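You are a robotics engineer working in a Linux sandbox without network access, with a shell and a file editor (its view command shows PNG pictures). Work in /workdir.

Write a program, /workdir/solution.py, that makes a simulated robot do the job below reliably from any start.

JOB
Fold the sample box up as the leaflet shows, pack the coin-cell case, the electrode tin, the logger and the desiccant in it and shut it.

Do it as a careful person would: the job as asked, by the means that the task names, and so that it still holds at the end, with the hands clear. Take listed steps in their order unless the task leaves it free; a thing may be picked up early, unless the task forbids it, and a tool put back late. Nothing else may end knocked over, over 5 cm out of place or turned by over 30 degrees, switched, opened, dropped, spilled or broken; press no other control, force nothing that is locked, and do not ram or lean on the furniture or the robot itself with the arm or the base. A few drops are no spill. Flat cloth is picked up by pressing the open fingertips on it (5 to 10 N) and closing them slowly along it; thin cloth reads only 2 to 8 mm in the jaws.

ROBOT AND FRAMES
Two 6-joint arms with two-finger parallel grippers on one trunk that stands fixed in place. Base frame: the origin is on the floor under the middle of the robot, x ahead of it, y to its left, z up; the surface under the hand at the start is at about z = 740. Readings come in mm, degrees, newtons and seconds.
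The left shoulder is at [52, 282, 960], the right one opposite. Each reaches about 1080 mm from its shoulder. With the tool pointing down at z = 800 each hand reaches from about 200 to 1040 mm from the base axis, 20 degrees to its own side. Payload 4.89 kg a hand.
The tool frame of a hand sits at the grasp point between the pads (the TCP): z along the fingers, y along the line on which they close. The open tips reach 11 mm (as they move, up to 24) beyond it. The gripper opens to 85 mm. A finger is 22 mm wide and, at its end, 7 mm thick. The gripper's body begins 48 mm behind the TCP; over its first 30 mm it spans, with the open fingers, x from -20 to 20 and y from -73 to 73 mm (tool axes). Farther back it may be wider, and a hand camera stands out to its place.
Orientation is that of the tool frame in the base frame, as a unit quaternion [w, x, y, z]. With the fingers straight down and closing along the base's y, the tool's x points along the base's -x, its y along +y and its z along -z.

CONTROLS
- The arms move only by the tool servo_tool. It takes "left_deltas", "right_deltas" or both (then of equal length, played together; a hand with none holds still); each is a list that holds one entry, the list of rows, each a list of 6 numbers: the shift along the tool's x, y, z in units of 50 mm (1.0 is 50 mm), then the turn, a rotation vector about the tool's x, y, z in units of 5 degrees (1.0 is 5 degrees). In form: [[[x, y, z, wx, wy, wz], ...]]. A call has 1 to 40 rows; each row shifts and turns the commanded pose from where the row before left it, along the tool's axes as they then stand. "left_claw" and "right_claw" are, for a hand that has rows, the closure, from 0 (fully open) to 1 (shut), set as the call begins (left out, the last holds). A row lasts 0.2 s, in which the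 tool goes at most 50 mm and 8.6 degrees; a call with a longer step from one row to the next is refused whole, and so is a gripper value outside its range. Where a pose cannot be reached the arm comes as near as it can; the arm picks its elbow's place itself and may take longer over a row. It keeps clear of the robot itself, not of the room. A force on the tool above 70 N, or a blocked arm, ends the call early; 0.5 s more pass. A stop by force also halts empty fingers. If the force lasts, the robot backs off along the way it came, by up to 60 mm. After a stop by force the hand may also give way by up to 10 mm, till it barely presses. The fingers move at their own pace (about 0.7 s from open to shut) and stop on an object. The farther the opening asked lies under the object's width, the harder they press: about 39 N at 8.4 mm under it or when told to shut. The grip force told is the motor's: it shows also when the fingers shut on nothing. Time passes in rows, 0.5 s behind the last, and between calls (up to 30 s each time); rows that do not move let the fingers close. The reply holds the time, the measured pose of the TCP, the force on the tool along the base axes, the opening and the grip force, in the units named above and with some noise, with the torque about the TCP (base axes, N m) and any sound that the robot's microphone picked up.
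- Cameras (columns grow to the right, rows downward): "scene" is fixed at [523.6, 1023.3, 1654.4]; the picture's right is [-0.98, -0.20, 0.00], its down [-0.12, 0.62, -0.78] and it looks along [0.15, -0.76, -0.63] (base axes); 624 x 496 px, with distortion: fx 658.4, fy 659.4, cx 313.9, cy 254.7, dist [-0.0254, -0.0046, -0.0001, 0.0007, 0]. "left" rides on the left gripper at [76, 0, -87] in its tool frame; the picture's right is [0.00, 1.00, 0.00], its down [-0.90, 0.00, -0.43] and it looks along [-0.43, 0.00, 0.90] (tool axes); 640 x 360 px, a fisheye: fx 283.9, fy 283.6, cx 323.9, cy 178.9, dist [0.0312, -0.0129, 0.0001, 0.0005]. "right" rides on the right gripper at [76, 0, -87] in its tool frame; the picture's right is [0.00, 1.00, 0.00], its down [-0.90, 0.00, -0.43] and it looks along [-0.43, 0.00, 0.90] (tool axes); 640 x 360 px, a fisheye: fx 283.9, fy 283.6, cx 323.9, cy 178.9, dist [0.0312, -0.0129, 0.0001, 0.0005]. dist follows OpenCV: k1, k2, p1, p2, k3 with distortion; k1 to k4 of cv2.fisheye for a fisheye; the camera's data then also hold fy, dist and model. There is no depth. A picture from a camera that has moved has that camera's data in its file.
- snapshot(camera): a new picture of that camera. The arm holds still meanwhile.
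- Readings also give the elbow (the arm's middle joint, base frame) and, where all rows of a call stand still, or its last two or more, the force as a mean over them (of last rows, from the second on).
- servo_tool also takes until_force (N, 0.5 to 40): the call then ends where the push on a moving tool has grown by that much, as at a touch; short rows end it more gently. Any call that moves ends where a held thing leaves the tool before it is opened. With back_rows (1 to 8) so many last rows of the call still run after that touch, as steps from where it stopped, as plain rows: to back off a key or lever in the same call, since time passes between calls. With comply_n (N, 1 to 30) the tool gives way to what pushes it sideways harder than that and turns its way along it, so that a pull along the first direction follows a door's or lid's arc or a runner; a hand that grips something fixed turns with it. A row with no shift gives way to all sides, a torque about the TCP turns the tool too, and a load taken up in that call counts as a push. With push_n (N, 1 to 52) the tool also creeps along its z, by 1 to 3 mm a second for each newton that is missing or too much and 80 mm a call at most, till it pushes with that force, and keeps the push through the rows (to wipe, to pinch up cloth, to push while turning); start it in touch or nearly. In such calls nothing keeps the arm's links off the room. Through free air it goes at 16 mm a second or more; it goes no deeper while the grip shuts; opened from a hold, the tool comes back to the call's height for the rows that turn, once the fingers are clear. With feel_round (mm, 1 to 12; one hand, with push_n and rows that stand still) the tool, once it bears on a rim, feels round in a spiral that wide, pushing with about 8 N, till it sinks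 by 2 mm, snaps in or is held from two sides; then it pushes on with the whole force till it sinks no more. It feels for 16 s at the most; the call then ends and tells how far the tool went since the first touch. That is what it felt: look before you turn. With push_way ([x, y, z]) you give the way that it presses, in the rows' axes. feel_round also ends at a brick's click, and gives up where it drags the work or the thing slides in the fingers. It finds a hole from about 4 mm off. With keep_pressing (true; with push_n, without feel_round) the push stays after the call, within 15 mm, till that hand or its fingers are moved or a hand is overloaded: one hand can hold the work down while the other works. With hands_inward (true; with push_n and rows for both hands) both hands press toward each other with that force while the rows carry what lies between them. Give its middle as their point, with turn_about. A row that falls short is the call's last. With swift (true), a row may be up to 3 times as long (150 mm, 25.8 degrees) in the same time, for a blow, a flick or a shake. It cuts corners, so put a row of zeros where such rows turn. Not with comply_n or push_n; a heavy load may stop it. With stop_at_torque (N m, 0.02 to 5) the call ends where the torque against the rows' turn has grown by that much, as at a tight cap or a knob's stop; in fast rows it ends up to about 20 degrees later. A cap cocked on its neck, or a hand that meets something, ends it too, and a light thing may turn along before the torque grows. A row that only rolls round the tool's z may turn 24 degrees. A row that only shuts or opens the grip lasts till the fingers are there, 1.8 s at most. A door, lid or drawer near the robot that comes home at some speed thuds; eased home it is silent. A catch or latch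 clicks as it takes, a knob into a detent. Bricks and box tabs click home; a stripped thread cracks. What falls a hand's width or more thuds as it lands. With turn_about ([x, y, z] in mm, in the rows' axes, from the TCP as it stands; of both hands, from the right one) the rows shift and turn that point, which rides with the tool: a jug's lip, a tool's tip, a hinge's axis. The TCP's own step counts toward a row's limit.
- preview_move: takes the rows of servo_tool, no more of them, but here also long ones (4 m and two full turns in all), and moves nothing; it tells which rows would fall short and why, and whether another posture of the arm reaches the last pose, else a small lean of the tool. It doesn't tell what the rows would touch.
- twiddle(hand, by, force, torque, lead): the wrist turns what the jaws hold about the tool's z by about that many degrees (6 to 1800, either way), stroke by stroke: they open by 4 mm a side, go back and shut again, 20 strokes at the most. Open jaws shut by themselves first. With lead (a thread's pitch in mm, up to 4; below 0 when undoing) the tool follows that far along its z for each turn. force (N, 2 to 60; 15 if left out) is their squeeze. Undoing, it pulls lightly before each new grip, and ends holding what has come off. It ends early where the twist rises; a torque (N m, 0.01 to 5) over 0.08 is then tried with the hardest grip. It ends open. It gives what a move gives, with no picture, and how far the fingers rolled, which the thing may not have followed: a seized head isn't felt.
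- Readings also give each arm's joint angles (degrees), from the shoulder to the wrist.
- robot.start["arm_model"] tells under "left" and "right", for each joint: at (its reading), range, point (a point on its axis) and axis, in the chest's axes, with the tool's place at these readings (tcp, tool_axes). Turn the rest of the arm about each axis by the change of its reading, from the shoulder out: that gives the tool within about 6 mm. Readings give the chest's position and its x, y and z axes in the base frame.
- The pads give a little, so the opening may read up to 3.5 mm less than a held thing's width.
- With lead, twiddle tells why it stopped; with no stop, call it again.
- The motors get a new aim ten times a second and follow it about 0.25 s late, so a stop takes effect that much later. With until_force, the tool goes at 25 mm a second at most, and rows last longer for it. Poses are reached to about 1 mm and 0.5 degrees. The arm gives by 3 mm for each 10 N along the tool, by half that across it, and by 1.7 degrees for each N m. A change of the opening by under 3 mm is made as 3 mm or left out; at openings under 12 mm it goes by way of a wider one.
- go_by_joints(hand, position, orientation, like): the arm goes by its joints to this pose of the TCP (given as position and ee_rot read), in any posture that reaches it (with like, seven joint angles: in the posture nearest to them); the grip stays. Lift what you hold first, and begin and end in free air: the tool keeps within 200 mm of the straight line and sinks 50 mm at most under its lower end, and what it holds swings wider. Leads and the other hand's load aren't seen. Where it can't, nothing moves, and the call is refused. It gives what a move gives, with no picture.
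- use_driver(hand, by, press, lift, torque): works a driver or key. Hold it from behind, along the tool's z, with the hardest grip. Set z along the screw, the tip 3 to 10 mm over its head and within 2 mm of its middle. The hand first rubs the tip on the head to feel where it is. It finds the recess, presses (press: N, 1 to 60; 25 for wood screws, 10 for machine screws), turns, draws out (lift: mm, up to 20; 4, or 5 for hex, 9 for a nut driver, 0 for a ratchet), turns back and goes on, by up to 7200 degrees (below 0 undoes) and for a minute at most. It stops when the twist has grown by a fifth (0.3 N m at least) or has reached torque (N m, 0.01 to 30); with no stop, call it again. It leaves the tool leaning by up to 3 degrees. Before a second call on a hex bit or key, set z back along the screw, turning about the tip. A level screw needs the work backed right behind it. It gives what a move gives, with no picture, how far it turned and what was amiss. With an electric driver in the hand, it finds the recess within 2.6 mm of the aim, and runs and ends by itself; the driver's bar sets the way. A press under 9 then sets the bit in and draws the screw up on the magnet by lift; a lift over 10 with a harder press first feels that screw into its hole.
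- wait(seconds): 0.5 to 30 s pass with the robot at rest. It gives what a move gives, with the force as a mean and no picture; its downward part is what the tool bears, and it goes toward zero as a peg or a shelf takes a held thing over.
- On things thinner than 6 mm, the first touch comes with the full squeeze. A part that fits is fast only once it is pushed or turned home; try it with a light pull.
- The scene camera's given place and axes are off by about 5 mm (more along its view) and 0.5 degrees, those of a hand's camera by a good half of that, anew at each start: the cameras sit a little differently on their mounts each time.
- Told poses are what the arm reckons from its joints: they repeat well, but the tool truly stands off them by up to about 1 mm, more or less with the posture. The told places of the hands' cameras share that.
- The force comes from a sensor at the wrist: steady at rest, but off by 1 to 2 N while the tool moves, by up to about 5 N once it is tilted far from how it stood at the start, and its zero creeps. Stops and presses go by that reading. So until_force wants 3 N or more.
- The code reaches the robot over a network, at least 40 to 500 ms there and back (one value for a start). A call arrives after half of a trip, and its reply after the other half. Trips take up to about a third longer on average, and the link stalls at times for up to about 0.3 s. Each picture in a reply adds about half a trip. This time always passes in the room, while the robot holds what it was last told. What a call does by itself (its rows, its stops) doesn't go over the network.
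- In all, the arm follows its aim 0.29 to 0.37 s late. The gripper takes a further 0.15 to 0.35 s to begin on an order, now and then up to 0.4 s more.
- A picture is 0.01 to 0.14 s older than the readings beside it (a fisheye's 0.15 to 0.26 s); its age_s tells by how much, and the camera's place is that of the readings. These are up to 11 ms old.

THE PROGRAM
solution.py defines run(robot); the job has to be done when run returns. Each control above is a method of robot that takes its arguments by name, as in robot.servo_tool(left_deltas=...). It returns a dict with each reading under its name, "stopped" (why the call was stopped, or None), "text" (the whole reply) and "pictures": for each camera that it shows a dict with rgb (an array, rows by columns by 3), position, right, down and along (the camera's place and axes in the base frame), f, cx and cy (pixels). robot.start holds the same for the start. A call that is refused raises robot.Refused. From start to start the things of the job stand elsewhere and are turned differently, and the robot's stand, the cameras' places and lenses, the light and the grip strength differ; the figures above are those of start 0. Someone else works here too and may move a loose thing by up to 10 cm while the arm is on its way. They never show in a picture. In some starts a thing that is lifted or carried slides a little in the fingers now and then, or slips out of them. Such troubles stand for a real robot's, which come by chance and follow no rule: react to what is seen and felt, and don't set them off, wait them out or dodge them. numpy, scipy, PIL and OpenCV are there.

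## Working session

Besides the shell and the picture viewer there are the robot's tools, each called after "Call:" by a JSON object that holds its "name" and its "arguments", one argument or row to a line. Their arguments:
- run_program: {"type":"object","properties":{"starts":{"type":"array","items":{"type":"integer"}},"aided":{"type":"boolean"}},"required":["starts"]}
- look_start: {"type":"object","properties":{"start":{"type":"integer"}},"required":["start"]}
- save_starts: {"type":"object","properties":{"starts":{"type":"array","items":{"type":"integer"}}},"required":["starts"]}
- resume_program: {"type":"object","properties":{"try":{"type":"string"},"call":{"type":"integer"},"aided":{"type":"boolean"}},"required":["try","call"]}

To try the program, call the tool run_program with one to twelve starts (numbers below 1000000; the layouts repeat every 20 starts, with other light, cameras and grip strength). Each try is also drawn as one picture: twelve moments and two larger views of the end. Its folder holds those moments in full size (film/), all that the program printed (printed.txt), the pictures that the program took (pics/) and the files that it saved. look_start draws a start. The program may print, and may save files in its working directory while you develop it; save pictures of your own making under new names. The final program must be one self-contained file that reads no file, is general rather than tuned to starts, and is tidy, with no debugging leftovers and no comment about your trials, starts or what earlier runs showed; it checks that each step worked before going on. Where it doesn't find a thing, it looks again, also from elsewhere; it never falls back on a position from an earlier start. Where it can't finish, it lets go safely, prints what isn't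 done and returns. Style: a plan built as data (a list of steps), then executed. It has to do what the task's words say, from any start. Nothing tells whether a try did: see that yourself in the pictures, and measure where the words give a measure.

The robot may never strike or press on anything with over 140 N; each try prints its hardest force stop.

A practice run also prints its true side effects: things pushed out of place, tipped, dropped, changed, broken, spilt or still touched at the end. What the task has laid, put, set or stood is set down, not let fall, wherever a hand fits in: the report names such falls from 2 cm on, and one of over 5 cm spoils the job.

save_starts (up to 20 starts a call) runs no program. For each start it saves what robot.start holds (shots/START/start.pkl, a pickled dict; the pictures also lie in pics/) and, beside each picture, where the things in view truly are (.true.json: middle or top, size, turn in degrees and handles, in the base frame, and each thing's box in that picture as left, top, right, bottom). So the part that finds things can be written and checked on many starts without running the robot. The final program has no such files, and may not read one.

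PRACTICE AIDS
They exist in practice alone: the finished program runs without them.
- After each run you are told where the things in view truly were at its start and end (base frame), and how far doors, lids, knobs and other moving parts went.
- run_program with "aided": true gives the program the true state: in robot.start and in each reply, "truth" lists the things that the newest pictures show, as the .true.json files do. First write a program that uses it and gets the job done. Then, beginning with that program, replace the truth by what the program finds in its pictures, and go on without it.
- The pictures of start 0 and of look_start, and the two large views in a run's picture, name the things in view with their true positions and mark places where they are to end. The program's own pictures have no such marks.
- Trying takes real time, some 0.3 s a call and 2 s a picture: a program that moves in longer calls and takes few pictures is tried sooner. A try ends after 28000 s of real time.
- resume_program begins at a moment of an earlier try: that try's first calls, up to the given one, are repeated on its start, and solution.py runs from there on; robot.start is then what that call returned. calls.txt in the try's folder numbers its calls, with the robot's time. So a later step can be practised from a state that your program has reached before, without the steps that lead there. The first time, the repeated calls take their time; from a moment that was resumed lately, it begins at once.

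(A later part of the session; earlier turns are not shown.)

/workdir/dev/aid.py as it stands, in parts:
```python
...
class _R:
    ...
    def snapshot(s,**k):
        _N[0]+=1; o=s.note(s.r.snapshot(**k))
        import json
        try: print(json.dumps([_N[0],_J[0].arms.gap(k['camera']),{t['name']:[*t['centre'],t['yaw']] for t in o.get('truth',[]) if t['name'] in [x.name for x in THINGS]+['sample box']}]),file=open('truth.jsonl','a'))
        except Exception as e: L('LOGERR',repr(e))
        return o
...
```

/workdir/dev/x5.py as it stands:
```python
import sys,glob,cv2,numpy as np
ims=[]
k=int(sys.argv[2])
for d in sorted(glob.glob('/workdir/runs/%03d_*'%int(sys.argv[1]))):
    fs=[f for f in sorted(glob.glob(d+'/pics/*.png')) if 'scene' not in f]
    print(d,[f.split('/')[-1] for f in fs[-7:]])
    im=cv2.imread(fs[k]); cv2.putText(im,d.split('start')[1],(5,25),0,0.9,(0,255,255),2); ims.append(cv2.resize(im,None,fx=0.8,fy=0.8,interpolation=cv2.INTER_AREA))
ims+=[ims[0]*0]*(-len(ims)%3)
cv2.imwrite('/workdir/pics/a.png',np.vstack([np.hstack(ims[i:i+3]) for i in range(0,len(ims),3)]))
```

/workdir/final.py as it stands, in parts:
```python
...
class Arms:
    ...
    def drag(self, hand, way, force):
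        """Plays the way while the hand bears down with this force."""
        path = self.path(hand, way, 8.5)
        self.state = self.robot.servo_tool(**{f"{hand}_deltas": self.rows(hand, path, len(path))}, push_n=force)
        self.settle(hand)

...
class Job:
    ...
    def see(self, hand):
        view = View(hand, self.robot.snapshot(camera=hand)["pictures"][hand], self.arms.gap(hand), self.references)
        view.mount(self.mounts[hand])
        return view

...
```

Call:
{"name": "run_program", "arguments": {
  "starts": [110,111,112,113,114,115,116,117,118,119]
}}

```text
start 110: the program ran to its end; ended at 622 s after 305 calls; force stops 0; side effects: none; picture: runs/058_start110/film.png
truly, at the start (base frame, mm): sample box middle [585.0, 16.0, 741.0], turned 45.0 degrees; coin-cell case middle [730.0, -366.0, 748.0], turned -123.0 degrees; sample box inside top [584.0, 17.0, 743.0], turned 45.0 degrees; electrode tin middle [464.0, -385.0, 749.0], turned 99.0 degrees; logger middle [859.0, 341.0, 748.0], turned -36.0 degrees; desiccant middle [615.0, 363.0, 748.0], turned -148.0 degrees; sample box right lid wing middle [495.0, 247.0, 741.0], turned to 0.0 degrees (shut 90.0, open 0.0); sample box right back ear middle [582.0, 174.0, 741.0], turned to 0.0 degrees (shut 90.0, open 0.0); sample box left front ear middle [588.0, -143.0, 741.0], turned to -0.0 degrees (shut 90.0, open 0.0); sample box lid middle [427.0, 175.0, 741.0], turned to -0.0 degrees (shut 90.0, open 0.0); sample box right side middle [662.0, 93.0, 741.0], turned to -0.0 degrees (shut 90.0, open 0.0); sample box back wall middle [504.0, 97.0, 741.0], turned to -0.0 degrees (shut 90.0, open 0.0); sample box inner wall middle [706.0, -106.0, 741.0], turned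 to 0.0 degrees (shut 90.0, open 0.0); sample box wall top middle [686.0, -86.0, 741.0], turned to -0.0 degrees (shut 90.0, open 0.0); sample box lid flap middle [353.0, 249.0, 741.0], turned to -0.0 degrees (shut 90.0, open 0.0); sample box front wall middle [666.0, -65.0, 741.0], turned to -0.0 degrees (shut 90.0, open 0.0)
truly, at the end (base frame, mm): sample box middle [587.0, -68.0, 741.0], turned -4.0 degrees; sample box wall top middle [581.0, -154.0, 793.0], turned to 88.5 degrees (shut 90.0, open 0.0); sample box lid flap middle [582.0, -146.0, 773.0], turned to 87.7 degrees (shut 90.0, open 0.0); sample box front wall middle [581.0, -157.0, 767.0], turned to 89.4 degrees (shut 90.0, open 0.0); sample box left front ear middle [527.0, -150.0, 767.0], turned to 89.6 degrees (shut 90.0, open 0.0); sample box lid middle [587.0, -61.0, 793.0], turned to 91.9 degrees (shut 90.0, open 0.0); sample box back wall middle [593.0, 22.0, 767.0], turned to 87.5 degrees (shut 90.0, open 0.0); sample box left back ear middle [537.0, 21.0, 767.0], turned to 89.5 degrees (shut 90.0, open 0.0); sample box left lid wing middle [508.0, -60.0, 774.0], turned to 91.6 degrees (shut 90.0, open 0.0); sample box left side middle [503.0, -63.0, 767.0], turned to 89.9 degrees (shut 90.0, open 0.0); sample box right side middle [671.0, -73.0, 767.0], turned to 90.3 degrees (shut 90.0, open 0.0)
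truly, parts that move: sample box right lid wing turns from 90 (shut) to 0 (open) degrees: 0 at the start, 0 to 164.7 on the way, 95 at the end; sample box right back ear turns from 90 (shut) to 0 (open) degrees: 0 at the start, -69.7 to 159.5 on the way, 89.5 at the end; sample box left front ear turns from 90 (shut) to 0 (open) degrees: -0 at the start, -56.2 to 151.4 on the way, 89.6 at the end; sample box lid turns from 90 (shut) to 0 (open) degrees: -0 at the start, -0.5 to 91.9 on the way, 91.9 at the end; sample box right side turns from 90 (shut) to 0 (open) degrees: -0 at the start, -0 to 158.3 on the way, 90.3 at the end; sample box back wall turns from 90 (shut) to 0 (open) degrees: -0 at the start, -0.2 to 90.5 on the way, 87.5 at the end; sample box inner wall turns from 90 (shut) to 0 (open) degrees: 0 at the start, 0 to 109.3 on the way, 90.7 at the end; sample box wall top turns from 90 (shut) to 0 (open) degrees: -0 at the start, -0 to 98.3 on the way, 88.5 at the end
The box is packed and shut.

start 111: the program ran to its end; ended at 715 s after 320 calls; force stops 0; side effects: none; picture: runs/058_start111/film.png
truly, at the start (base frame, mm): sample box middle [655.0, 29.0, 741.0], turned 30.0 degrees; coin-cell case middle [852.0, -208.0, 748.0], turned 99.0 degrees; sample box inside top [654.0, 31.0, 743.0], turned 30.0 degrees; electrode tin middle [718.0, -229.0, 749.0], turned -131.0 degrees; logger middle [786.0, 530.0, 748.0], turned -12.0 degrees; desiccant middle [815.0, 343.0, 748.0], turned 111.0 degrees; sample box left front ear middle [616.0, -125.0, 741.0], turned to -0.0 degrees (shut 90.0, open 0.0); sample box inner wall middle [740.0, -120.0, 741.0], turned to -0.0 degrees (shut 90.0, open 0.0); sample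 box right lid wing middle [629.0, 276.0, 741.0], turned to 0.0 degrees (shut 90.0, open 0.0); sample box wall top middle [726.0, -96.0, 741.0], turned to -0.0 degrees (shut 90.0, open 0.0); sample box front wall middle [712.0, -71.0, 741.0], turned to -0.0 degrees (shut 90.0, open 0.0); sample box lid middle [544.0, 224.0, 741.0], turned to 0.0 degrees (shut 90.0, open 0.0); sample box lid flap middle [493.0, 316.0, 741.0], turned to 0.0 degrees (shut 90.0, open 0.0); sample box right back ear middle [694.0, 183.0, 741.0], turned to 0.0 degrees (shut 90.0, open 0.0); sample box back wall middle [598.0, 129.0, 741.0], turned to -0.0 degrees (shut 90.0, open 0.0); sample box left side middle [560.0, -25.0, 741.0], turned to 0.0 degrees (shut 90.0, open 0.0)
truly, at the end (base frame, mm): sample box middle [687.0, -33.0, 741.0], turned -2.0 degrees; sample box wall top middle [684.0, -119.0, 793.0], turned to 87.5 degrees (shut 90.0, open 0.0); sample box lid flap middle [684.0, -110.0, 774.0], turned to 88.0 degrees (shut 90.0, open 0.0); sample box front wall middle [684.0, -122.0, 767.0], turned to 89.4 degrees (shut 90.0, open 0.0); sample box lid middle [688.0, -25.0, 794.0], turned to 91.6 degrees (shut 90.0, open 0.0); sample box back wall middle [691.0, 57.0, 767.0], turned to 87.5 degrees (shut 90.0, open 0.0); sample box left back ear middle [635.0, 55.0, 767.0], turned to 89.4 degrees (shut 90.0, open 0.0); sample box left lid wing middle [608.0, -26.0, 774.0], turned to 90.4 degrees (shut 90.0, open 0.0); sample box left side middle [603.0, -29.0, 767.0], turned to 89.8 degrees (shut 90.0, open 0.0); sample box right side middle [771.0, -36.0, 767.0], turned to 90.0 degrees (shut 90.0, open 0.0); leaflet middle [1042.0, 12.0, 873.0], turned -93.0 degrees
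truly, parts that move: sample box left front ear turns from 90 (shut) to 0 (open) degrees: -0 at the start, -58.7 to 153.1 on the way, 89.6 at the end; sample box inner wall turns from 90 (shut) to 0 (open) degrees: -0 at the start, -0 to 109.2 on the way, 91.6 at the end; sample box right lid wing turns from 90 (shut) to 0 (open) degrees: 0 at the start, 0 to 165.5 on the way, 95.5 at the end; sample box wall top turns from 90 (shut) to 0 (open) degrees: -0 at the start, -0 to 98.2 on the way, 87.5 at the end; sample box front wall turns from 90 (shut) to 0 (open) degrees: -0 at the start, -0 to 90.5 on the way, 89.4 at the end; sample box lid turns from 90 (shut) to 0 (open) degrees: 0 at the start, -0.6 to 91.6 on the way, 91.6 at the end; sample box lid flap turns from 90 (shut) to 0 (open) degrees: 0 at the start, 0 to 106 on the way, 88 at the end; sample box right back ear turns from 90 (shut) to 0 (open) degrees: 0 at the start, -67.2 to 154.1 on the way, 89.5 at the end
The box is packed and shut.

start 112: the program ran to its end; ended at 729 s after 320 calls; force stops 0; side effects: none; picture: runs/058_start112/film.png
truly, at the start (base frame, mm): sample box middle [535.0, -12.0, 741.0], turned -1.0 degrees; coin-cell case middle [697.0, -307.0, 748.0], turned 79.0 degrees; sample box inside top [535.0, -10.0, 743.0], turned -1.0 degrees; electrode tin middle [610.0, -288.0, 749.0], turned 47.0 degrees; logger middle [853.0, 272.0, 748.0], turned 90.0 degrees; desiccant middle [751.0, 183.0, 748.0], turned 65.0 degrees; sample box right lid wing middle [637.0, 215.0, 741.0], turned to 0.0 degrees (shut 90.0, open 0.0); sample box lid middle [537.0, 212.0, 741.0], turned to 0.0 degrees (shut 90.0, open 0.0); sample box lid flap middle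 [538.0, 317.0, 741.0], turned to 0.0 degrees (shut 90.0, open 0.0); sample box inner wall middle [534.0, -184.0, 741.0], turned to -0.0 degrees (shut 90.0, open 0.0); sample box right front ear middle [644.0, -128.0, 741.0], turned to -0.0 degrees (shut 90.0, open 0.0); sample box right back ear middle [646.0, 101.0, 741.0], turned to 0.0 degrees (shut 90.0, open 0.0); sample box back wall middle [536.0, 103.0, 741.0], turned to -0.0 degrees (shut 90.0, open 0.0); sample box wall top middle [534.0, -155.0, 741.0], turned to -0.0 degrees (shut 90.0, open 0.0); sample box front wall middle [534.0, -127.0, 741.0], turned to -0.0 degrees (shut 90.0, open 0.0); sample box left lid wing middle [438.0, 217.0, 741.0], turned to 0.0 degrees (shut 90.0, open 0.0)
truly, at the end (base frame, mm): sample box middle [589.0, -32.0, 741.0], turned -5.0 degrees; sample box wall top middle [582.0, -118.0, 793.0], turned to 90.4 degrees (shut 90.0, open 0.0); sample box lid flap middle [583.0, -110.0, 773.0], turned to 87.7 degrees (shut 90.0, open 0.0); sample box front wall middle [582.0, -121.0, 767.0], turned to 89.4 degrees (shut 90.0, open 0.0); sample box left front ear middle [527.0, -113.0, 767.0], turned to 89.6 degrees (shut 90.0, open 0.0); sample box lid middle [590.0, -25.0, 793.0], turned to 91.9 degrees (shut 90.0, open 0.0); sample box back wall middle [597.0, 58.0, 767.0], turned to 87.5 degrees (shut 90.0, open 0.0); sample box left back ear middle [541.0, 58.0, 767.0], turned to 89.5 degrees (shut 90.0, open 0.0); sample box left lid wing middle [511.0, -22.0, 773.0], turned to 93.5 degrees (shut 90.0, open 0.0); sample box left side middle [505.0, -25.0, 767.0], turned to 89.9 degrees (shut 90.0, open 0.0); sample box right side middle [672.0, -39.0, 767.0], turned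 to 90.8 degrees (shut 90.0, open 0.0)
truly, parts that move: sample box right lid wing turns from 90 (shut) to 0 (open) degrees: 0 at the start, 0 to 166.2 on the way, 96.1 at the end; sample box lid turns from 90 (shut) to 0 (open) degrees: 0 at the start, -0.5 to 92 on the way, 91.9 at the end; sample box lid flap turns from 90 (shut) to 0 (open) degrees: 0 at the start, 0 to 108.6 on the way, 87.7 at the end; sample box inner wall turns from 90 (shut) to 0 (open) degrees: -0 at the start, -0 to 109.5 on the way, 88.8 at the end; sample box right front ear turns from 90 (shut) to 0 (open) degrees: -0 at the start, -69.3 to 155 on the way, 89.6 at the end; sample box right back ear turns from 90 (shut) to 0 (open) degrees: 0 at the start, -69.3 to 159.7 on the way, 89.5 at the end; sample box back wall turns from 90 (shut) to 0 (open) degrees: -0 at the start, -0.1 to 90.5 on the way, 87.5 at the end; sample box wall top turns from 90 (shut) to 0 (open) degrees: -0 at the start, -0 to 98.3 on the way, 90.4 at the end
The box is packed and shut.

start 113: the program ran to its end; ended at 633 s after 320 calls; force stops 0; side effects: none; picture: runs/058_start113/film.png
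truly, at the start (base frame, mm): sample box middle [644.0, 6.0, 741.0], turned 22.0 degrees; coin-cell case middle [662.0, -271.0, 748.0], turned -76.0 degrees; sample box inside top [643.0, 7.0, 743.0], turned 22.0 degrees; electrode tin middle [584.0, -242.0, 749.0], turned -93.0 degrees; logger middle [642.0, 444.0, 748.0], turned 94.0 degrees; desiccant middle [738.0, 236.0, 748.0], turned 44.0 degrees; sample box lid flap middle [520.0, 311.0, 741.0], turned to 0.0 degrees (shut 90.0, open 0.0); sample box lid middle [559.0, 214.0, 741.0], turned to 0.0 degrees (shut 90.0, open 0.0); sample box right lid wing middle [650.0, 254.0, 741.0], turned to 0.0 degrees (shut 90.0, open 0.0); sample box left lid wing middle [466.0, 179.0, 741.0], turned to 0.0 degrees (shut 90.0, open 0.0); sample box left front ear middle [585.0, -142.0, 741.0], turned to -0.0 degrees (shut 90.0, open 0.0); sample box inner wall middle [708.0, -154.0, 741.0], turned to -0.0 degrees (shut 90.0, open 0.0); sample box wall top middle [698.0, -127.0, 741.0], turned to -0.0 degrees (shut 90.0, open 0.0); sample box back wall middle [601.0, 112.0, 741.0], turned to -0.0 degrees (shut 90.0, open 0.0); sample box front wall middle [687.0, -101.0, 741.0], turned to -0.0 degrees (shut 90.0, open 0.0); sample box right back ear middle [702.0, 153.0, 741.0], turned to 0.0 degrees (shut 90.0, open 0.0)
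truly, at the end (base frame, mm): sample box middle [550.0, -35.0, 741.0], turned 2.0 degrees; sample box wall top middle [554.0, -121.0, 793.0], turned to 89.7 degrees (shut 90.0, open 0.0); sample box lid flap middle [553.0, -112.0, 773.0], turned to 87.6 degrees (shut 90.0, open 0.0); sample box left front ear middle [499.0, -123.0, 767.0], turned to 89.6 degrees (shut 90.0, open 0.0); sample box front wall middle [554.0, -124.0, 767.0], turned to 89.4 degrees (shut 90.0, open 0.0); sample box inner wall middle [554.0, -117.0, 767.0], turned to 89.5 degrees (shut 90.0, open 0.0); sample box lid middle [550.0, -28.0, 793.0], turned to 92.0 degrees (shut 90.0, open 0.0); sample box back wall middle [547.0, 55.0, 767.0], turned to 87.5 degrees (shut 90.0, open 0.0); sample box left back ear middle [491.0, 49.0, 767.0], turned to 89.5 degrees (shut 90.0, open 0.0); sample box left lid wing middle [472.0, -34.0, 773.0], turned to 95.1 degrees (shut 90.0, open 0.0); sample box left side middle [466.0, -38.0, 767.0], turned to 89.9 degrees (shut 90.0, open 0.0); sample box right side middle [634.0, -31.0, 767.0], turned to 90.0 degrees (shut 90.0, open 0.0)
truly, parts that move: sample box lid flap turns from 90 (shut) to 0 (open) degrees: 0 at the start, 0 to 108.1 on the way, 87.6 at the end; sample box lid turns from 90 (shut) to 0 (open) degrees: 0 at the start, -0.5 to 92 on the way, 92 at the end; sample box right lid wing turns from 90 (shut) to 0 (open) degrees: 0 at the start, 0 to 164.9 on the way, 95.2 at the end; sample box left lid wing turns from 90 (shut) to 0 (open) degrees: 0 at the start, 0 to 164.6 on the way, 95.1 at the end; sample box left front ear turns from 90 (shut) to 0 (open) degrees: -0 at the start, -66.4 to 153.6 on the way, 89.6 at the end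; sample box inner wall turns from 90 (shut) to 0 (open) degrees: -0 at the start, -0 to 109.3 on the way, 89.5 at the end; sample box wall top turns from 90 (shut) to 0 (open) degrees: -0 at the start, -0 to 98.1 on the way, 89.7 at the end; sample box back wall turns from 90 (shut) to 0 (open) degrees: -0 at the start, -0.2 to 90.5 on the way, 87.5 at the end
The box is packed and shut.

start 114: the program ran to its end; ended at 701 s after 331 calls; force stops 0; side effects: none; picture: runs/058_start114/film.png
truly, at the start (base frame, mm): sample box middle [645.0, 81.0, 741.0], turned 8.0 degrees; coin-cell case middle [613.0, -293.0, 748.0], turned 7.0 degrees; sample box inside top [645.0, 83.0, 743.0], turned 8.0 degrees; electrode tin middle [810.0, -171.0, 749.0], turned 140.0 degrees; logger middle [632.0, 491.0, 748.0], turned -97.0 degrees; desiccant middle [771.0, 404.0, 748.0], turned 176.0 degrees; sample box left front ear middle [553.0, -48.0, 741.0], turned to -0.0 degrees (shut 90.0, open 0.0); sample box inner wall middle [669.0, -89.0, 741.0], turned to -0.0 degrees (shut 90.0, open 0.0); sample box lid flap middle [599.0, 407.0, 741.0], turned to 0.0 degrees (shut 90.0, open 0.0); sample box wall top middle [665.0, -61.0, 741.0], turned to -0.0 degrees (shut 90.0, open 0.0); sample box front wall middle [661.0, -32.0, 741.0], turned to -0.0 degrees (shut 90.0, open 0.0); sample box lid middle [613.0, 303.0, 741.0], turned to 0.0 degrees (shut 90.0, open 0.0); sample box right lid wing middle [711.0, 321.0, 741.0], turned to 0.0 degrees (shut 90.0, open 0.0); sample box left lid wing middle [515.0, 293.0, 741.0], turned to 0.0 degrees (shut 90.0, open 0.0); sample box left side middle [536.0, 66.0, 741.0], turned to 0.0 degrees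 (shut 90.0, open 0.0); sample box back wall middle [629.0, 195.0, 741.0], turned to -0.0 degrees (shut 90.0, open 0.0)
truly, at the end (base frame, mm): sample box middle [647.0, -35.0, 741.0], turned -3.0 degrees; sample box wall top middle [641.0, -121.0, 793.0], turned to 87.6 degrees (shut 90.0, open 0.0); sample box lid flap middle [642.0, -112.0, 774.0], turned to 87.9 degrees (shut 90.0, open 0.0); sample box front wall middle [641.0, -124.0, 767.0], turned to 89.4 degrees (shut 90.0, open 0.0); sample box inner wall middle [642.0, -117.0, 768.0], turned to 91.6 degrees (shut 90.0, open 0.0); sample box left front ear middle [587.0, -117.0, 767.0], turned to 89.6 degrees (shut 90.0, open 0.0); sample box lid middle [647.0, -28.0, 794.0], turned to 91.7 degrees (shut 90.0, open 0.0); sample box back wall middle [652.0, 55.0, 767.0], turned to 87.5 degrees (shut 90.0, open 0.0); sample box left back ear middle [596.0, 54.0, 767.0], turned to 89.5 degrees (shut 90.0, open 0.0); sample box left lid wing middle [568.0, -27.0, 774.0], turned to 93.0 degrees (shut 90.0, open 0.0); sample box left side middle [563.0, -30.0, 767.0], turned to 89.9 degrees (shut 90.0, open 0.0); sample box right side middle [730.0, -40.0, 767.0], turned to 89.9 degrees (shut 90.0, open 0.0); leaflet middle [999.0, 51.0, 873.0], turned -95.0 degrees
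truly, parts that move: sample box left front ear turns from 90 (shut) to 0 (open) degrees: -0 at the start, -60.6 to 150.4 on the way, 89.6 at the end; sample box inner wall turns from 90 (shut) to 0 (open) degrees: -0 at the start, -0 to 110.7 on the way, 91.6 at the end; sample box lid flap turns from 90 (shut) to 0 (open) degrees: 0 at the start, 0 to 108.5 on the way, 87.9 at the end; sample box wall top turns from 90 (shut) to 0 (open) degrees: -0 at the start, -0 to 98.2 on the way, 87.6 at the end; sample box front wall turns from 90 (shut) to 0 (open) degrees: -0 at the start, -0 to 90.5 on the way, 89.4 at the end; sample box lid turns from 90 (shut) to 0 (open) degrees: 0 at the start, -0.4 to 91.7 on the way, 91.7 at the end; sample box right lid wing turns from 90 (shut) to 0 (open) degrees: 0 at the start, 0 to 165.8 on the way, 95.7 at the end; sample box left lid wing turns from 90 (shut) to 0 (open) degrees: 0 at the start, 0 to 161 on the way, 93 at the end
The box is packed and shut.

start 115: the program ran to its end; ended at 673 s after 304 calls; force stops 0; side effects: none; picture: runs/058_start115/film.png
truly, at the start (base frame, mm): sample box middle [595.0, 40.0, 741.0], turned -27.0 degrees; coin-cell case middle [706.0, -323.0, 748.0], turned -58.0 degrees; sample box inside top [596.0, 41.0, 743.0], turned -27.0 degrees; electrode tin middle [553.0, -348.0, 749.0], turned 120.0 degrees; logger middle [515.0, 314.0, 748.0], turned 74.0 degrees; desiccant middle [701.0, 421.0, 748.0], turned -130.0 degrees; sample box inner wall middle [516.0, -113.0, 741.0], turned to 0.0 degrees (shut 90.0, open 0.0); sample box wall top middle [529.0, -88.0, 741.0], turned to -0.0 degrees (shut 90.0, open 0.0); sample box front wall middle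 [543.0, -62.0, 741.0], turned to -0.0 degrees (shut 90.0, open 0.0); sample box right front ear middle [640.0, -112.0, 741.0], turned to -0.0 degrees (shut 90.0, open 0.0); sample box left back ear middle [550.0, 192.0, 741.0], turned to 0.0 degrees (shut 90.0, open 0.0); sample box left lid wing middle [611.0, 288.0, 741.0], turned to 0.0 degrees (shut 90.0, open 0.0); sample box left front ear middle [445.0, -12.0, 741.0], turned to -0.0 degrees (shut 90.0, open 0.0); sample box back wall middle [647.0, 142.0, 741.0], turned to -0.0 degrees (shut 90.0, open 0.0); sample box lid middle [697.0, 239.0, 741.0], turned to 0.0 degrees (shut 90.0, open 0.0); sample box right side middle [693.0, -10.0, 741.0], turned to 0.0 degrees (shut 90.0, open 0.0)
truly, at the end (base frame, mm): sample box middle [604.0, -69.0, 741.0], turned -7.0 degrees; sample box wall top middle [594.0, -154.0, 793.0], turned to 89.0 degrees (shut 90.0, open 0.0); sample box lid flap middle [595.0, -146.0, 774.0], turned to 87.8 degrees (shut 90.0, open 0.0); sample box front wall middle [593.0, -158.0, 767.0], turned to 89.4 degrees (shut 90.0, open 0.0); sample box lid middle [605.0, -62.0, 794.0], turned to 91.7 degrees (shut 90.0, open 0.0); sample box back wall middle [614.0, 21.0, 767.0], turned to 87.5 degrees (shut 90.0, open 0.0); sample box left back ear middle [559.0, 23.0, 767.0], turned to 89.4 degrees (shut 90.0, open 0.0); sample box left lid wing middle [526.0, -56.0, 774.0], turned to 91.1 degrees (shut 90.0, open 0.0); sample box left side middle [520.0, -59.0, 767.0], turned to 89.9 degrees (shut 90.0, open 0.0); sample box right side middle [687.0, -79.0, 767.0], turned to 89.8 degrees (shut 90.0, open 0.0); leaflet middle [943.0, -33.0, 873.0], turned -110.0 degrees
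truly, parts that move: sample box inner wall turns from 90 (shut) to 0 (open) degrees: 0 at the start, 0 to 108.9 on the way, 90.2 at the end; sample box wall top turns from 90 (shut) to 0 (open) degrees: -0 at the start, -0 to 98.1 on the way, 89 at the end; sample box front wall turns from 90 (shut) to 0 (open) degrees: -0 at the start, -0 to 90.5 on the way, 89.4 at the end; sample box right front ear turns from 90 (shut) to 0 (open) degrees: -0 at the start, -63.9 to 154.2 on the way, 89.6 at the end; sample box left back ear turns from 90 (shut) to 0 (open) degrees: 0 at the start, -62.4 to 157.7 on the way, 89.4 at the end; sample box left lid wing turns from 90 (shut) to 0 (open) degrees: 0 at the start, 0 to 157.7 on the way, 91.1 at the end; sample box left front ear turns from 90 (shut) to 0 (open) degrees: -0 at the start, -62.5 to 154.9 on the way, 89.6 at the end; sample box back wall turns from 90 (shut) to 0 (open) degrees: -0 at the start, -0.2 to 90.5 on the way, 87.5 at the end
The box is packed and shut.

start 116: the program ran to its end; ended at 762 s after 325 calls; force stops 1, the hardest at 70 N; side effects: none; picture: runs/058_start116/film.png
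truly, at the start (base frame, mm): sample box middle [623.0, 8.0, 741.0], turned 25.0 degrees; coin-cell case middle [652.0, -409.0, 748.0], turned -141.0 degrees; sample box inside top [622.0, 9.0, 743.0], turned 25.0 degrees; electrode tin middle [480.0, -306.0, 749.0], turned 38.0 degrees; logger middle [650.0, 450.0, 748.0], turned 112.0 degrees; desiccant middle [577.0, 415.0, 748.0], turned 166.0 degrees; sample box right lid wing middle [616.0, 256.0, 741.0], turned to 0.0 degrees (shut 90.0, open 0.0); sample box right back ear middle [673.0, 158.0, 741.0], turned to 0.0 degrees (shut 90.0, open 0.0); leaflet middle [943.0, 189.0, 873.0], turned -76.0 degrees; sample box lid middle [527.0, 211.0, 741.0], turned to 0.0 degrees (shut 90.0, open 0.0); sample box left front ear middle [573.0, -143.0, 741.0], turned to -0.0 degrees (shut 90.0, open 0.0); sample box lid flap middle [483.0, 305.0, 741.0], turned to 0.0 degrees (shut 90.0, open 0.0); sample box back wall middle [574.0, 112.0, 741.0], turned to -0.0 degrees (shut 90.0, open 0.0); sample box right side middle [722.0, 55.0, 741.0], turned to 0.0 degrees (shut 90.0, open 0.0); sample box left side middle [524.0, -39.0, 741.0], turned to 0.0 degrees (shut 90.0, open 0.0); sample box wall top middle [684.0, -122.0, 741.0], turned to -0.0 degrees (shut 90.0, open 0.0)
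truly, at the end (base frame, mm): sample box middle [617.0, -43.0, 741.0], turned -1.0 degrees; sample box wall top middle [615.0, -129.0, 793.0], turned to 88.3 degrees (shut 90.0, open 0.0); sample box lid flap middle [615.0, -120.0, 774.0], turned to 87.9 degrees (shut 90.0, open 0.0); sample box front wall middle [615.0, -132.0, 767.0], turned to 89.4 degrees (shut 90.0, open 0.0); sample box left front ear middle [560.0, -127.0, 767.0], turned to 89.6 degrees (shut 90.0, open 0.0); sample box lid middle [617.0, -35.0, 794.0], turned to 91.6 degrees (shut 90.0, open 0.0); sample box back wall middle [619.0, 48.0, 767.0], turned to 87.5 degrees (shut 90.0, open 0.0); sample box left back ear middle [564.0, 45.0, 767.0], turned to 89.5 degrees (shut 90.0, open 0.0); sample box left lid wing middle [538.0, -37.0, 774.0], turned to 92.5 degrees (shut 90.0, open 0.0); sample box left side middle [533.0, -41.0, 767.0], turned to 89.9 degrees (shut 90.0, open 0.0); sample box right side middle [701.0, -45.0, 767.0], turned to 89.9 degrees (shut 90.0, open 0.0); leaflet middle [943.0, 189.0, 873.0], turned -76.0 degrees
truly, parts that move: sample box right lid wing turns from 90 (shut) to 0 (open) degrees: 0 at the start, 0 to 166.5 on the way, 96.4 at the end; sample box right back ear turns from 90 (shut) to 0 (open) degrees: 0 at the start, -68.2 to 156.1 on the way, 89.5 at the end; sample box lid turns from 90 (shut) to 0 (open) degrees: 0 at the start, -0.5 to 91.7 on the way, 91.6 at the end; sample box left front ear turns from 90 (shut) to 0 (open) degrees: -0 at the start, -67.4 to 150.5 on the way, 89.6 at the end; sample box lid flap turns from 90 (shut) to 0 (open) degrees: 0 at the start, 0 to 107 on the way, 87.9 at the end; sample box back wall turns from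 90 (shut) to 0 (open) degrees: -0 at the start, -0.2 to 90.5 on the way, 87.5 at the end; sample box right side turns from 90 (shut) to 0 (open) degrees: 0 at the start, 0 to 157.8 on the way, 89.9 at the end; sample box left side turns from 90 (shut) to 0 (open) degrees: 0 at the start, 0 to 157.5 on the way, 89.9 at the end
fold in the far back ear: stopped in row 8 (right hand): the force on the tool passed its limit at 70 N (the readings are from after the stop); the commanded pose is now the measured one
pack the coin-cell case: the fingers met something beside the coin-cell case
The box is packed and shut.

start 117: the program ran to its end; ended at 688 s after 349 calls; force stops 0; side effects: none; picture: runs/058_start117/film.png
truly, at the start (base frame, mm): sample box middle [553.0, 49.0, 741.0], turned 30.0 degrees; coin-cell case middle [494.0, -249.0, 748.0], turned 140.0 degrees; sample box inside top [552.0, 51.0, 743.0], turned 30.0 degrees; electrode tin middle [624.0, -412.0, 749.0], turned -26.0 degrees; logger middle [433.0, 512.0, 748.0], turned -150.0 degrees; desiccant middle [579.0, 372.0, 748.0], turned -59.0 degrees; sample box right lid wing middle [524.0, 296.0, 741.0], turned to 0.0 degrees (shut 90.0, open 0.0); sample box right back ear middle [590.0, 203.0, 741.0], turned to 0.0 degrees (shut 90.0, open 0.0); sample box lid middle [440.0, 243.0, 741.0], turned to -0.0 degrees (shut 90.0, open 0.0); sample box lid flap middle [387.0, 334.0, 741.0], turned to 0.0 degrees (shut 90.0, open 0.0); sample box left front ear middle [516.0, -105.0, 741.0], turned to -0.0 degrees (shut 90.0, open 0.0); sample box back wall middle [495.0, 149.0, 741.0], turned to -0.0 degrees (shut 90.0, open 0.0); sample box inner wall middle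 [640.0, -99.0, 741.0], turned to -0.0 degrees (shut 90.0, open 0.0); sample box wall top middle [625.0, -75.0, 741.0], turned to -0.0 degrees (shut 90.0, open 0.0); sample box front wall middle [611.0, -50.0, 741.0], turned to -0.0 degrees (shut 90.0, open 0.0); sample box left side middle [458.0, -6.0, 741.0], turned to 0.0 degrees (shut 90.0, open 0.0)
truly, at the end (base frame, mm): sample box middle [547.0, -52.0, 741.0], turned 1.0 degrees; sample box wall top middle [549.0, -138.0, 792.0], turned to 90.9 degrees (shut 90.0, open 0.0); sample box lid flap middle [549.0, -130.0, 773.0], turned to 87.6 degrees (shut 90.0, open 0.0); sample box front wall middle [549.0, -142.0, 767.0], turned to 89.4 degrees (shut 90.0, open 0.0); sample box left front ear middle [494.0, -139.0, 767.0], turned to 89.6 degrees (shut 90.0, open 0.0); sample box lid middle [547.0, -45.0, 793.0], turned to 92.0 degrees (shut 90.0, open 0.0); sample box back wall middle [545.0, 38.0, 767.0], turned to 87.5 degrees (shut 90.0, open 0.0); sample box left lid wing middle [469.0, -50.0, 773.0], turned to 93.5 degrees (shut 90.0, open 0.0); sample box left side middle [463.0, -54.0, 767.0], turned to 89.8 degrees (shut 90.0, open 0.0); sample box right side middle [631.0, -50.0, 767.0], turned to 89.8 degrees (shut 90.0, open 0.0); leaflet middle [902.0, 91.0, 873.0], turned -76.0 degrees
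truly, parts that move: sample box right lid wing turns from 90 (shut) to 0 (open) degrees: 0 at the start, 0 to 165.2 on the way, 95.3 at the end; sample box right back ear turns from 90 (shut) to 0 (open) degrees: 0 at the start, -69 to 155.4 on the way, 89.5 at the end; sample box lid turns from 90 (shut) to 0 (open) degrees: -0 at the start, -0.5 to 92.1 on the way, 92 at the end; sample box lid flap turns from 90 (shut) to 0 (open) degrees: 0 at the start, 0 to 105.3 on the way, 87.6 at the end; sample box left front ear turns from 90 (shut) to 0 (open) degrees: -0 at the start, -65.7 to 153.7 on the way, 89.6 at the end; sample box back wall turns from 90 (shut) to 0 (open) degrees: -0 at the start, -0.2 to 90.5 on the way, 87.5 at the end; sample box inner wall turns from 90 (shut) to 0 (open) degrees: -0 at the start, -0 to 110.3 on the way, 88.3 at the end; sample box wall top turns from 90 (shut) to 0 (open) degrees: -0 at the start, -0 to 98.1 on the way, 90.9 at the end
The box is packed and shut.

start 118: the program ran to its end; ended at 642 s after 356 calls; force stops 0; side effects: none; picture: runs/058_start118/film.png
truly, at the start (base frame, mm): sample box middle [698.0, -115.0, 741.0], turned 18.0 degrees; coin-cell case middle [679.0, -512.0, 748.0], turned 67.0 degrees; sample box inside top [697.0, -113.0, 743.0], turned 18.0 degrees; electrode tin middle [871.0, -390.0, 749.0], turned 48.0 degrees; logger middle [708.0, 279.0, 748.0], turned 7.0 degrees; desiccant middle [544.0, 374.0, 748.0], turned -30.0 degrees; sample box left front ear middle [628.0, -258.0, 741.0], turned to -0.0 degrees (shut 90.0, open 0.0); sample box left lid wing middle [534.0, 72.0, 741.0], turned to 0.0 degrees (shut 90.0, open 0.0); sample box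 lid flap middle [598.0, 199.0, 741.0], turned to 0.0 degrees (shut 90.0, open 0.0); sample box lid middle [630.0, 99.0, 741.0], turned to 0.0 degrees (shut 90.0, open 0.0); sample box left side middle [593.0, -148.0, 741.0], turned to 0.0 degrees (shut 90.0, open 0.0); sample box wall top middle [741.0, -252.0, 741.0], turned to -0.0 degrees (shut 90.0, open 0.0); sample box inner wall middle [750.0, -279.0, 741.0], turned to -0.0 degrees (shut 90.0, open 0.0); sample box front wall middle [733.0, -224.0, 741.0], turned to -0.0 degrees (shut 90.0, open 0.0); sample box right lid wing middle [724.0, 132.0, 741.0], turned to 0.0 degrees (shut 90.0, open 0.0); sample box left back ear middle [559.0, -39.0, 741.0], turned to 0.0 degrees (shut 90.0, open 0.0)
truly, at the end (base frame, mm): sample box middle [628.0, -71.0, 741.0], turned -1.0 degrees; sample box wall top middle [627.0, -157.0, 793.0], turned to 88.1 degrees (shut 90.0, open 0.0); sample box lid flap middle [628.0, -148.0, 774.0], turned to 88.0 degrees (shut 90.0, open 0.0); sample box front wall middle [627.0, -160.0, 767.0], turned to 89.4 degrees (shut 90.0, open 0.0); sample box left front ear middle [573.0, -156.0, 767.0], turned to 89.6 degrees (shut 90.0, open 0.0); sample box lid middle [629.0, -63.0, 794.0], turned to 91.5 degrees (shut 90.0, open 0.0); sample box back wall middle [630.0, 20.0, 767.0], turned to 87.5 degrees (shut 90.0, open 0.0); sample box left lid wing middle [550.0, -66.0, 774.0], turned to 92.3 degrees (shut 90.0, open 0.0); sample box left side middle [544.0, -70.0, 767.0], turned to 89.9 degrees (shut 90.0, open 0.0); sample box right side middle [713.0, -72.0, 767.0], turned to 89.6 degrees (shut 90.0, open 0.0); leaflet middle [1015.0, 79.0, 873.0], turned -75.0 degrees
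truly, parts that move: sample box left front ear turns from 90 (shut) to 0 (open) degrees: -0 at the start, -64.7 to 157.3 on the way, 89.6 at the end; sample box left lid wing turns from 90 (shut) to 0 (open) degrees: 0 at the start, 0 to 160.2 on the way, 92.3 at the end; sample box lid flap turns from 90 (shut) to 0 (open) degrees: 0 at the start, 0 to 106.1 on the way, 88 at the end; sample box lid turns from 90 (shut) to 0 (open) degrees: 0 at the start, -0.5 to 91.5 on the way, 91.5 at the end; sample box left side turns from 90 (shut) to 0 (open) degrees: 0 at the start, 0 to 156.7 on the way, 89.9 at the end; sample box wall top turns from 90 (shut) to 0 (open) degrees: -0 at the start, -0 to 98.1 on the way, 88.1 at the end; sample box inner wall turns from 90 (shut) to 0 (open) degrees: -0 at the start, -0 to 109.4 on the way, 91.1 at the end; sample box front wall turns from 90 (shut) to 0 (open) degrees: -0 at the start, -0 to 90.5 on the way, 89.4 at the end
pack the logger: stopped in row 16 (left hand): the held thing left the tool; the commanded pose is now the measured one
The box is packed and shut.

start 119: the program ran to its end; ended at 700 s after 356 calls; force stops 0; side effects: none; picture: runs/058_start119/film.png
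truly, at the start (base frame, mm): sample box middle [800.0, 36.0, 741.0], turned -12.0 degrees; coin-cell case middle [735.0, -304.0, 748.0], turned -158.0 degrees; sample box inside top [801.0, 38.0, 743.0], turned -12.0 degrees; electrode tin middle [818.0, -411.0, 749.0], turned -40.0 degrees; logger middle [877.0, 435.0, 748.0], turned 88.0 degrees; desiccant middle [701.0, 395.0, 748.0], turned -140.0 degrees; sample box left back ear middle [717.0, 171.0, 741.0], turned to 0.0 degrees (shut 90.0, open 0.0); sample box left lid wing middle [750.0, 280.0, 741.0], turned to 0.0 degrees (shut 90.0, open 0.0); sample box left side middle [693.0, 59.0, 741.0], turned to 0.0 degrees (shut 90.0, open 0.0); sample box back wall middle [824.0, 149.0, 741.0], turned to -0.0 degrees (shut 90.0, open 0.0); sample box lid middle [847.0, 256.0, 741.0], turned to 0.0 degrees (shut 90.0, open 0.0); sample box left front ear middle [669.0, -53.0, 741.0], turned to -0.0 degrees (shut 90.0, open 0.0); sample box inner wall middle [764.0, -132.0, 741.0], turned to -0.0 degrees (shut 90.0, open 0.0); sample box wall top middle [770.0, -104.0, 741.0], turned to -0.0 degrees (shut 90.0, open 0.0); sample box lid flap middle [869.0, 358.0, 741.0], turned to 0.0 degrees (shut 90.0, open 0.0); sample box front wall middle [776.0, -76.0, 741.0], turned to -0.0 degrees (shut 90.0, open 0.0)
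truly, at the end (base frame, mm): sample box middle [720.0, -33.0, 741.0], turned -5.0 degrees; sample box wall top middle [712.0, -119.0, 793.0], turned to 87.4 degrees (shut 90.0, open 0.0); sample box lid flap middle [713.0, -111.0, 774.0], turned to 87.8 degrees (shut 90.0, open 0.0); sample box front wall middle [712.0, -122.0, 767.0], turned to 89.4 degrees (shut 90.0, open 0.0); sample box inner wall middle [712.0, -115.0, 768.0], turned to 91.8 degrees (shut 90.0, open 0.0); sample box lid middle [721.0, -26.0, 794.0], turned to 91.8 degrees (shut 90.0, open 0.0); sample box back wall middle [728.0, 57.0, 767.0], turned to 87.5 degrees (shut 90.0, open 0.0); sample box left back ear middle [672.0, 57.0, 767.0], turned to 89.4 degrees (shut 90.0, open 0.0); sample box left lid wing middle [642.0, -22.0, 774.0], turned to 91.7 degrees (shut 90.0, open 0.0); sample box left side middle [636.0, -26.0, 767.0], turned to 89.2 degrees (shut 90.0, open 0.0); sample box right side middle [804.0, -41.0, 767.0], turned to 89.9 degrees (shut 90.0, open 0.0); leaflet middle [1061.0, 19.0, 873.0], turned -103.0 degrees
truly, parts that move: sample box left back ear turns from 90 (shut) to 0 (open) degrees: 0 at the start, -39.6 to 155.7 on the way, 89.4 at the end; sample box left lid wing turns from 90 (shut) to 0 (open) degrees: 0 at the start, 0 to 159.3 on the way, 91.7 at the end; sample box left side turns from 90 (shut) to 0 (open) degrees: 0 at the start, 0 to 149.7 on the way, 89.2 at the end; sample box back wall turns from 90 (shut) to 0 (open) degrees: -0 at the start, -0.2 to 90.5 on the way, 87.5 at the end; sample box lid turns from 90 (shut) to 0 (open) degrees: 0 at the start, -0.6 to 91.8 on the way, 91.8 at the end; sample box left front ear turns from 90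 (shut) to 0 (open) degrees: -0 at the start, -39.7 to 154.2 on the way, 89.6 at the end; sample box inner wall turns from 90 (shut) to 0 (open) degrees: -0 at the start, -0 to 109.4 on the way, 91.8 at the end; sample box wall top turns from 90 (shut) to 0 (open) degrees: -0 at the start, -0 to 98.2 on the way, 87.4 at the end
pack the coin-cell case: stopped in row 2 (right hand): the held thing left the tool; the commanded pose is now the measured one
The box is packed and shut.
```

```bash
cd /workdir; python3 dev/x5.py 58 -4 >/dev/null; cp pics/a.png pics/b.png; python3 dev/x5.py 58 -1 > /dev/null; python3 - <<'E'
import cv2
a=cv2.imread('/workdir/pics/a.png'); cv2.imwrite('/workdir/pics/a.png',cv2.resize(a,None,fx=0.7,fy=0.7,interpolation=cv2.INTER_AREA))
E
sed -n 30,110p runs/058_start116/calls.txt | tr '\n' ';' | sed 's/servo_tool/sv/g; s/snapshot/PIC/g'
```

```text
30 64.0 s sv;31 66.0 s sv;32 68.4 s sv;33 69.9 s sv;34 74.2 s sv;35 74.7 s PIC;36 75.4 s PIC;37 80.0 s sv;38 82.7 s sv;39 83.2 s PIC;40 85.6 s sv;41 88.1 s sv;42 91.7 s sv;43 94.7 s sv;44 96.2 s sv;45 97.7 s sv;46 101.5 s sv;47 101.9 s PIC;48 102.6 s PIC;49 106.8 s sv;50 107.3 s PIC;51 109.8 s sv;52 113.1 s sv;53 115.8 s sv;54 119.3 s sv;55 121.3 s sv;56 126.8 s sv;57 129.4 s sv;58 131.2 s sv;59 133.7 s sv;60 135.2 s sv;61 139.2 s sv;62 139.6 s PIC;63 140.4 s PIC;64 145.7 s sv;65 146.1 s PIC;66 148.7 s sv;67 152.2 s sv;68 158.1 s sv;69 160.0 s sv;70 161.8 s sv;71 164.2 s sv;72 165.8 s sv;73 169.7 s sv;74 170.2 s PIC;75 170.9 s PIC;76 175.9 s sv;77 176.4 s PIC;78 179.0 s sv;79 182.6 s sv;80 185.1 s sv;81 187.1 s sv;82 188.6 s sv;83 192.6 s sv;84 193.2 s PIC;85 193.9 s PIC;86 198.9 s sv;87 199.4 s PIC;88 202.0 s sv;89 204.8 s sv;90 210.7 s sv;91 212.6 s sv;92 214.5 s sv;93 216.0 s sv;94 218.4 s sv;95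 222.3 s sv;96 222.8 s PIC;97 223.5 s PIC;98 228.0 s sv;99 228.5 s PIC;100 231.1 s sv;101 234.3 s sv;102 240.2 s sv;103 243.1 s sv;104 246.6 s sv;105 248.3 s sv;106 251.0 s sv;107 252.5 s sv;108 256.2 s sv;109 256.7 s PIC;110 257.4 s PIC;
```

View /workdir/pics/b.png

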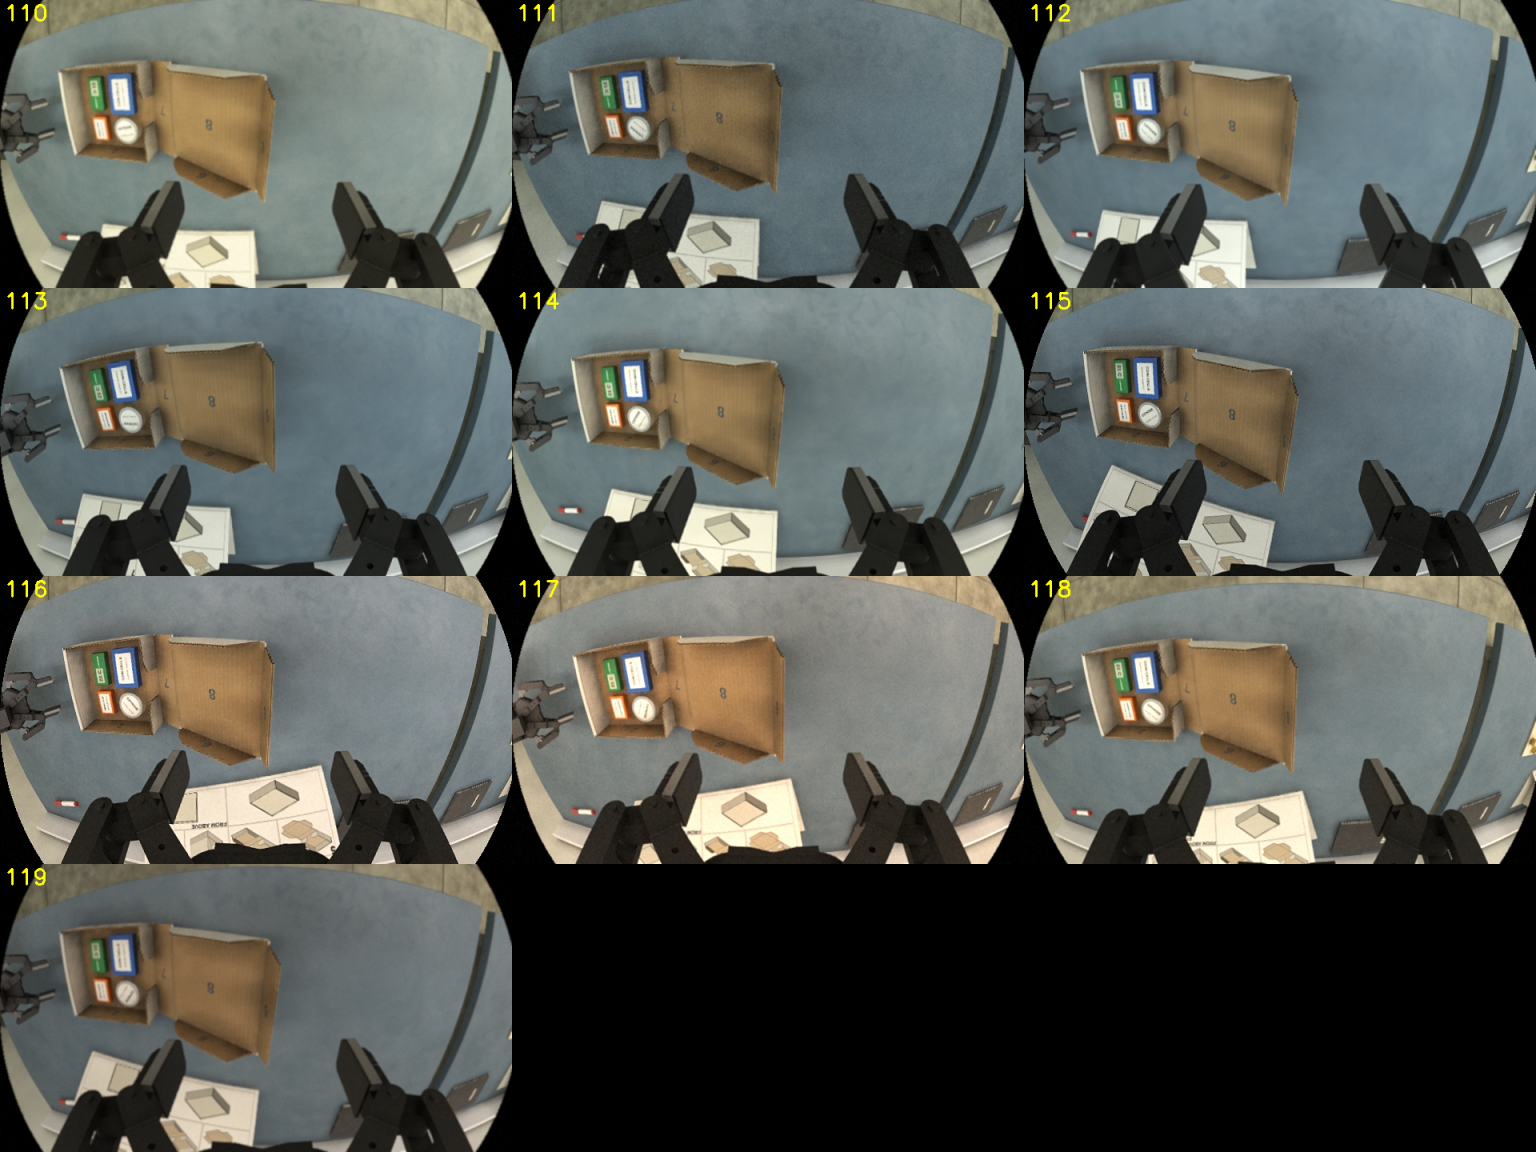

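View /workdir/pics/a.png

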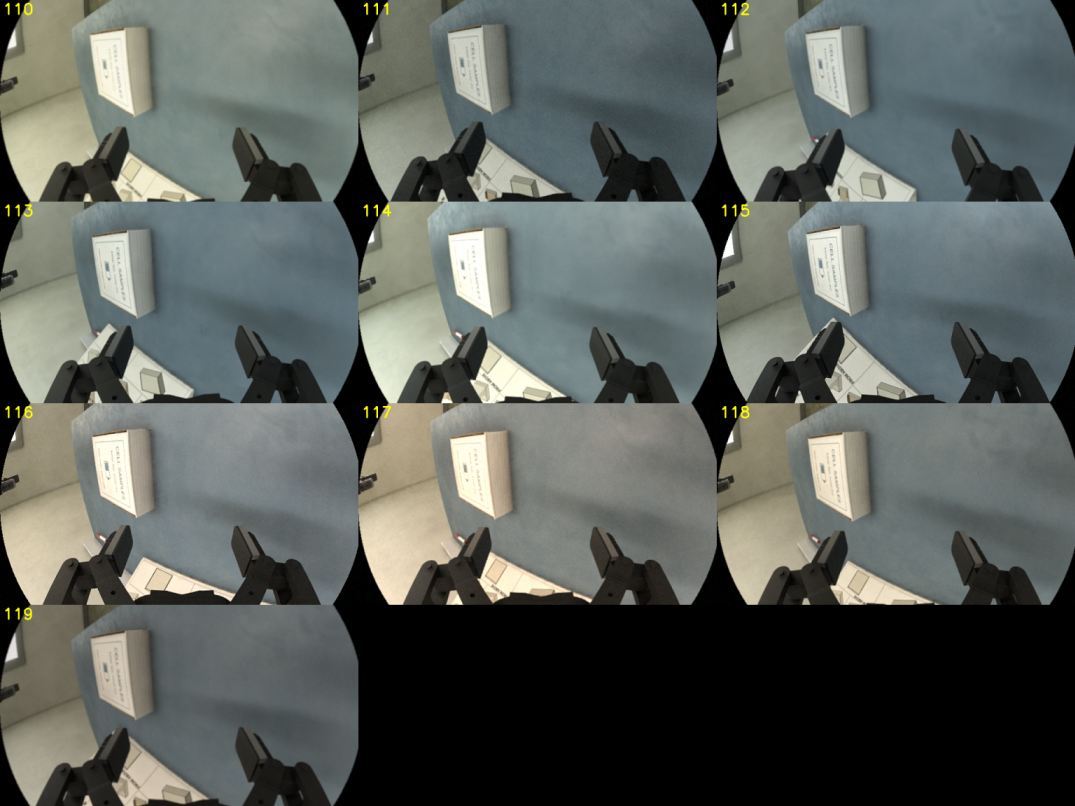

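```bash
cd /workdir; cat > solution.py <<'E'
def run(robot):
    print(robot.start["text"])
    robot.snapshot(camera="scene"); robot.snapshot(camera="left"); robot.snapshot(camera="right")
E
```

```text
(no output)
```

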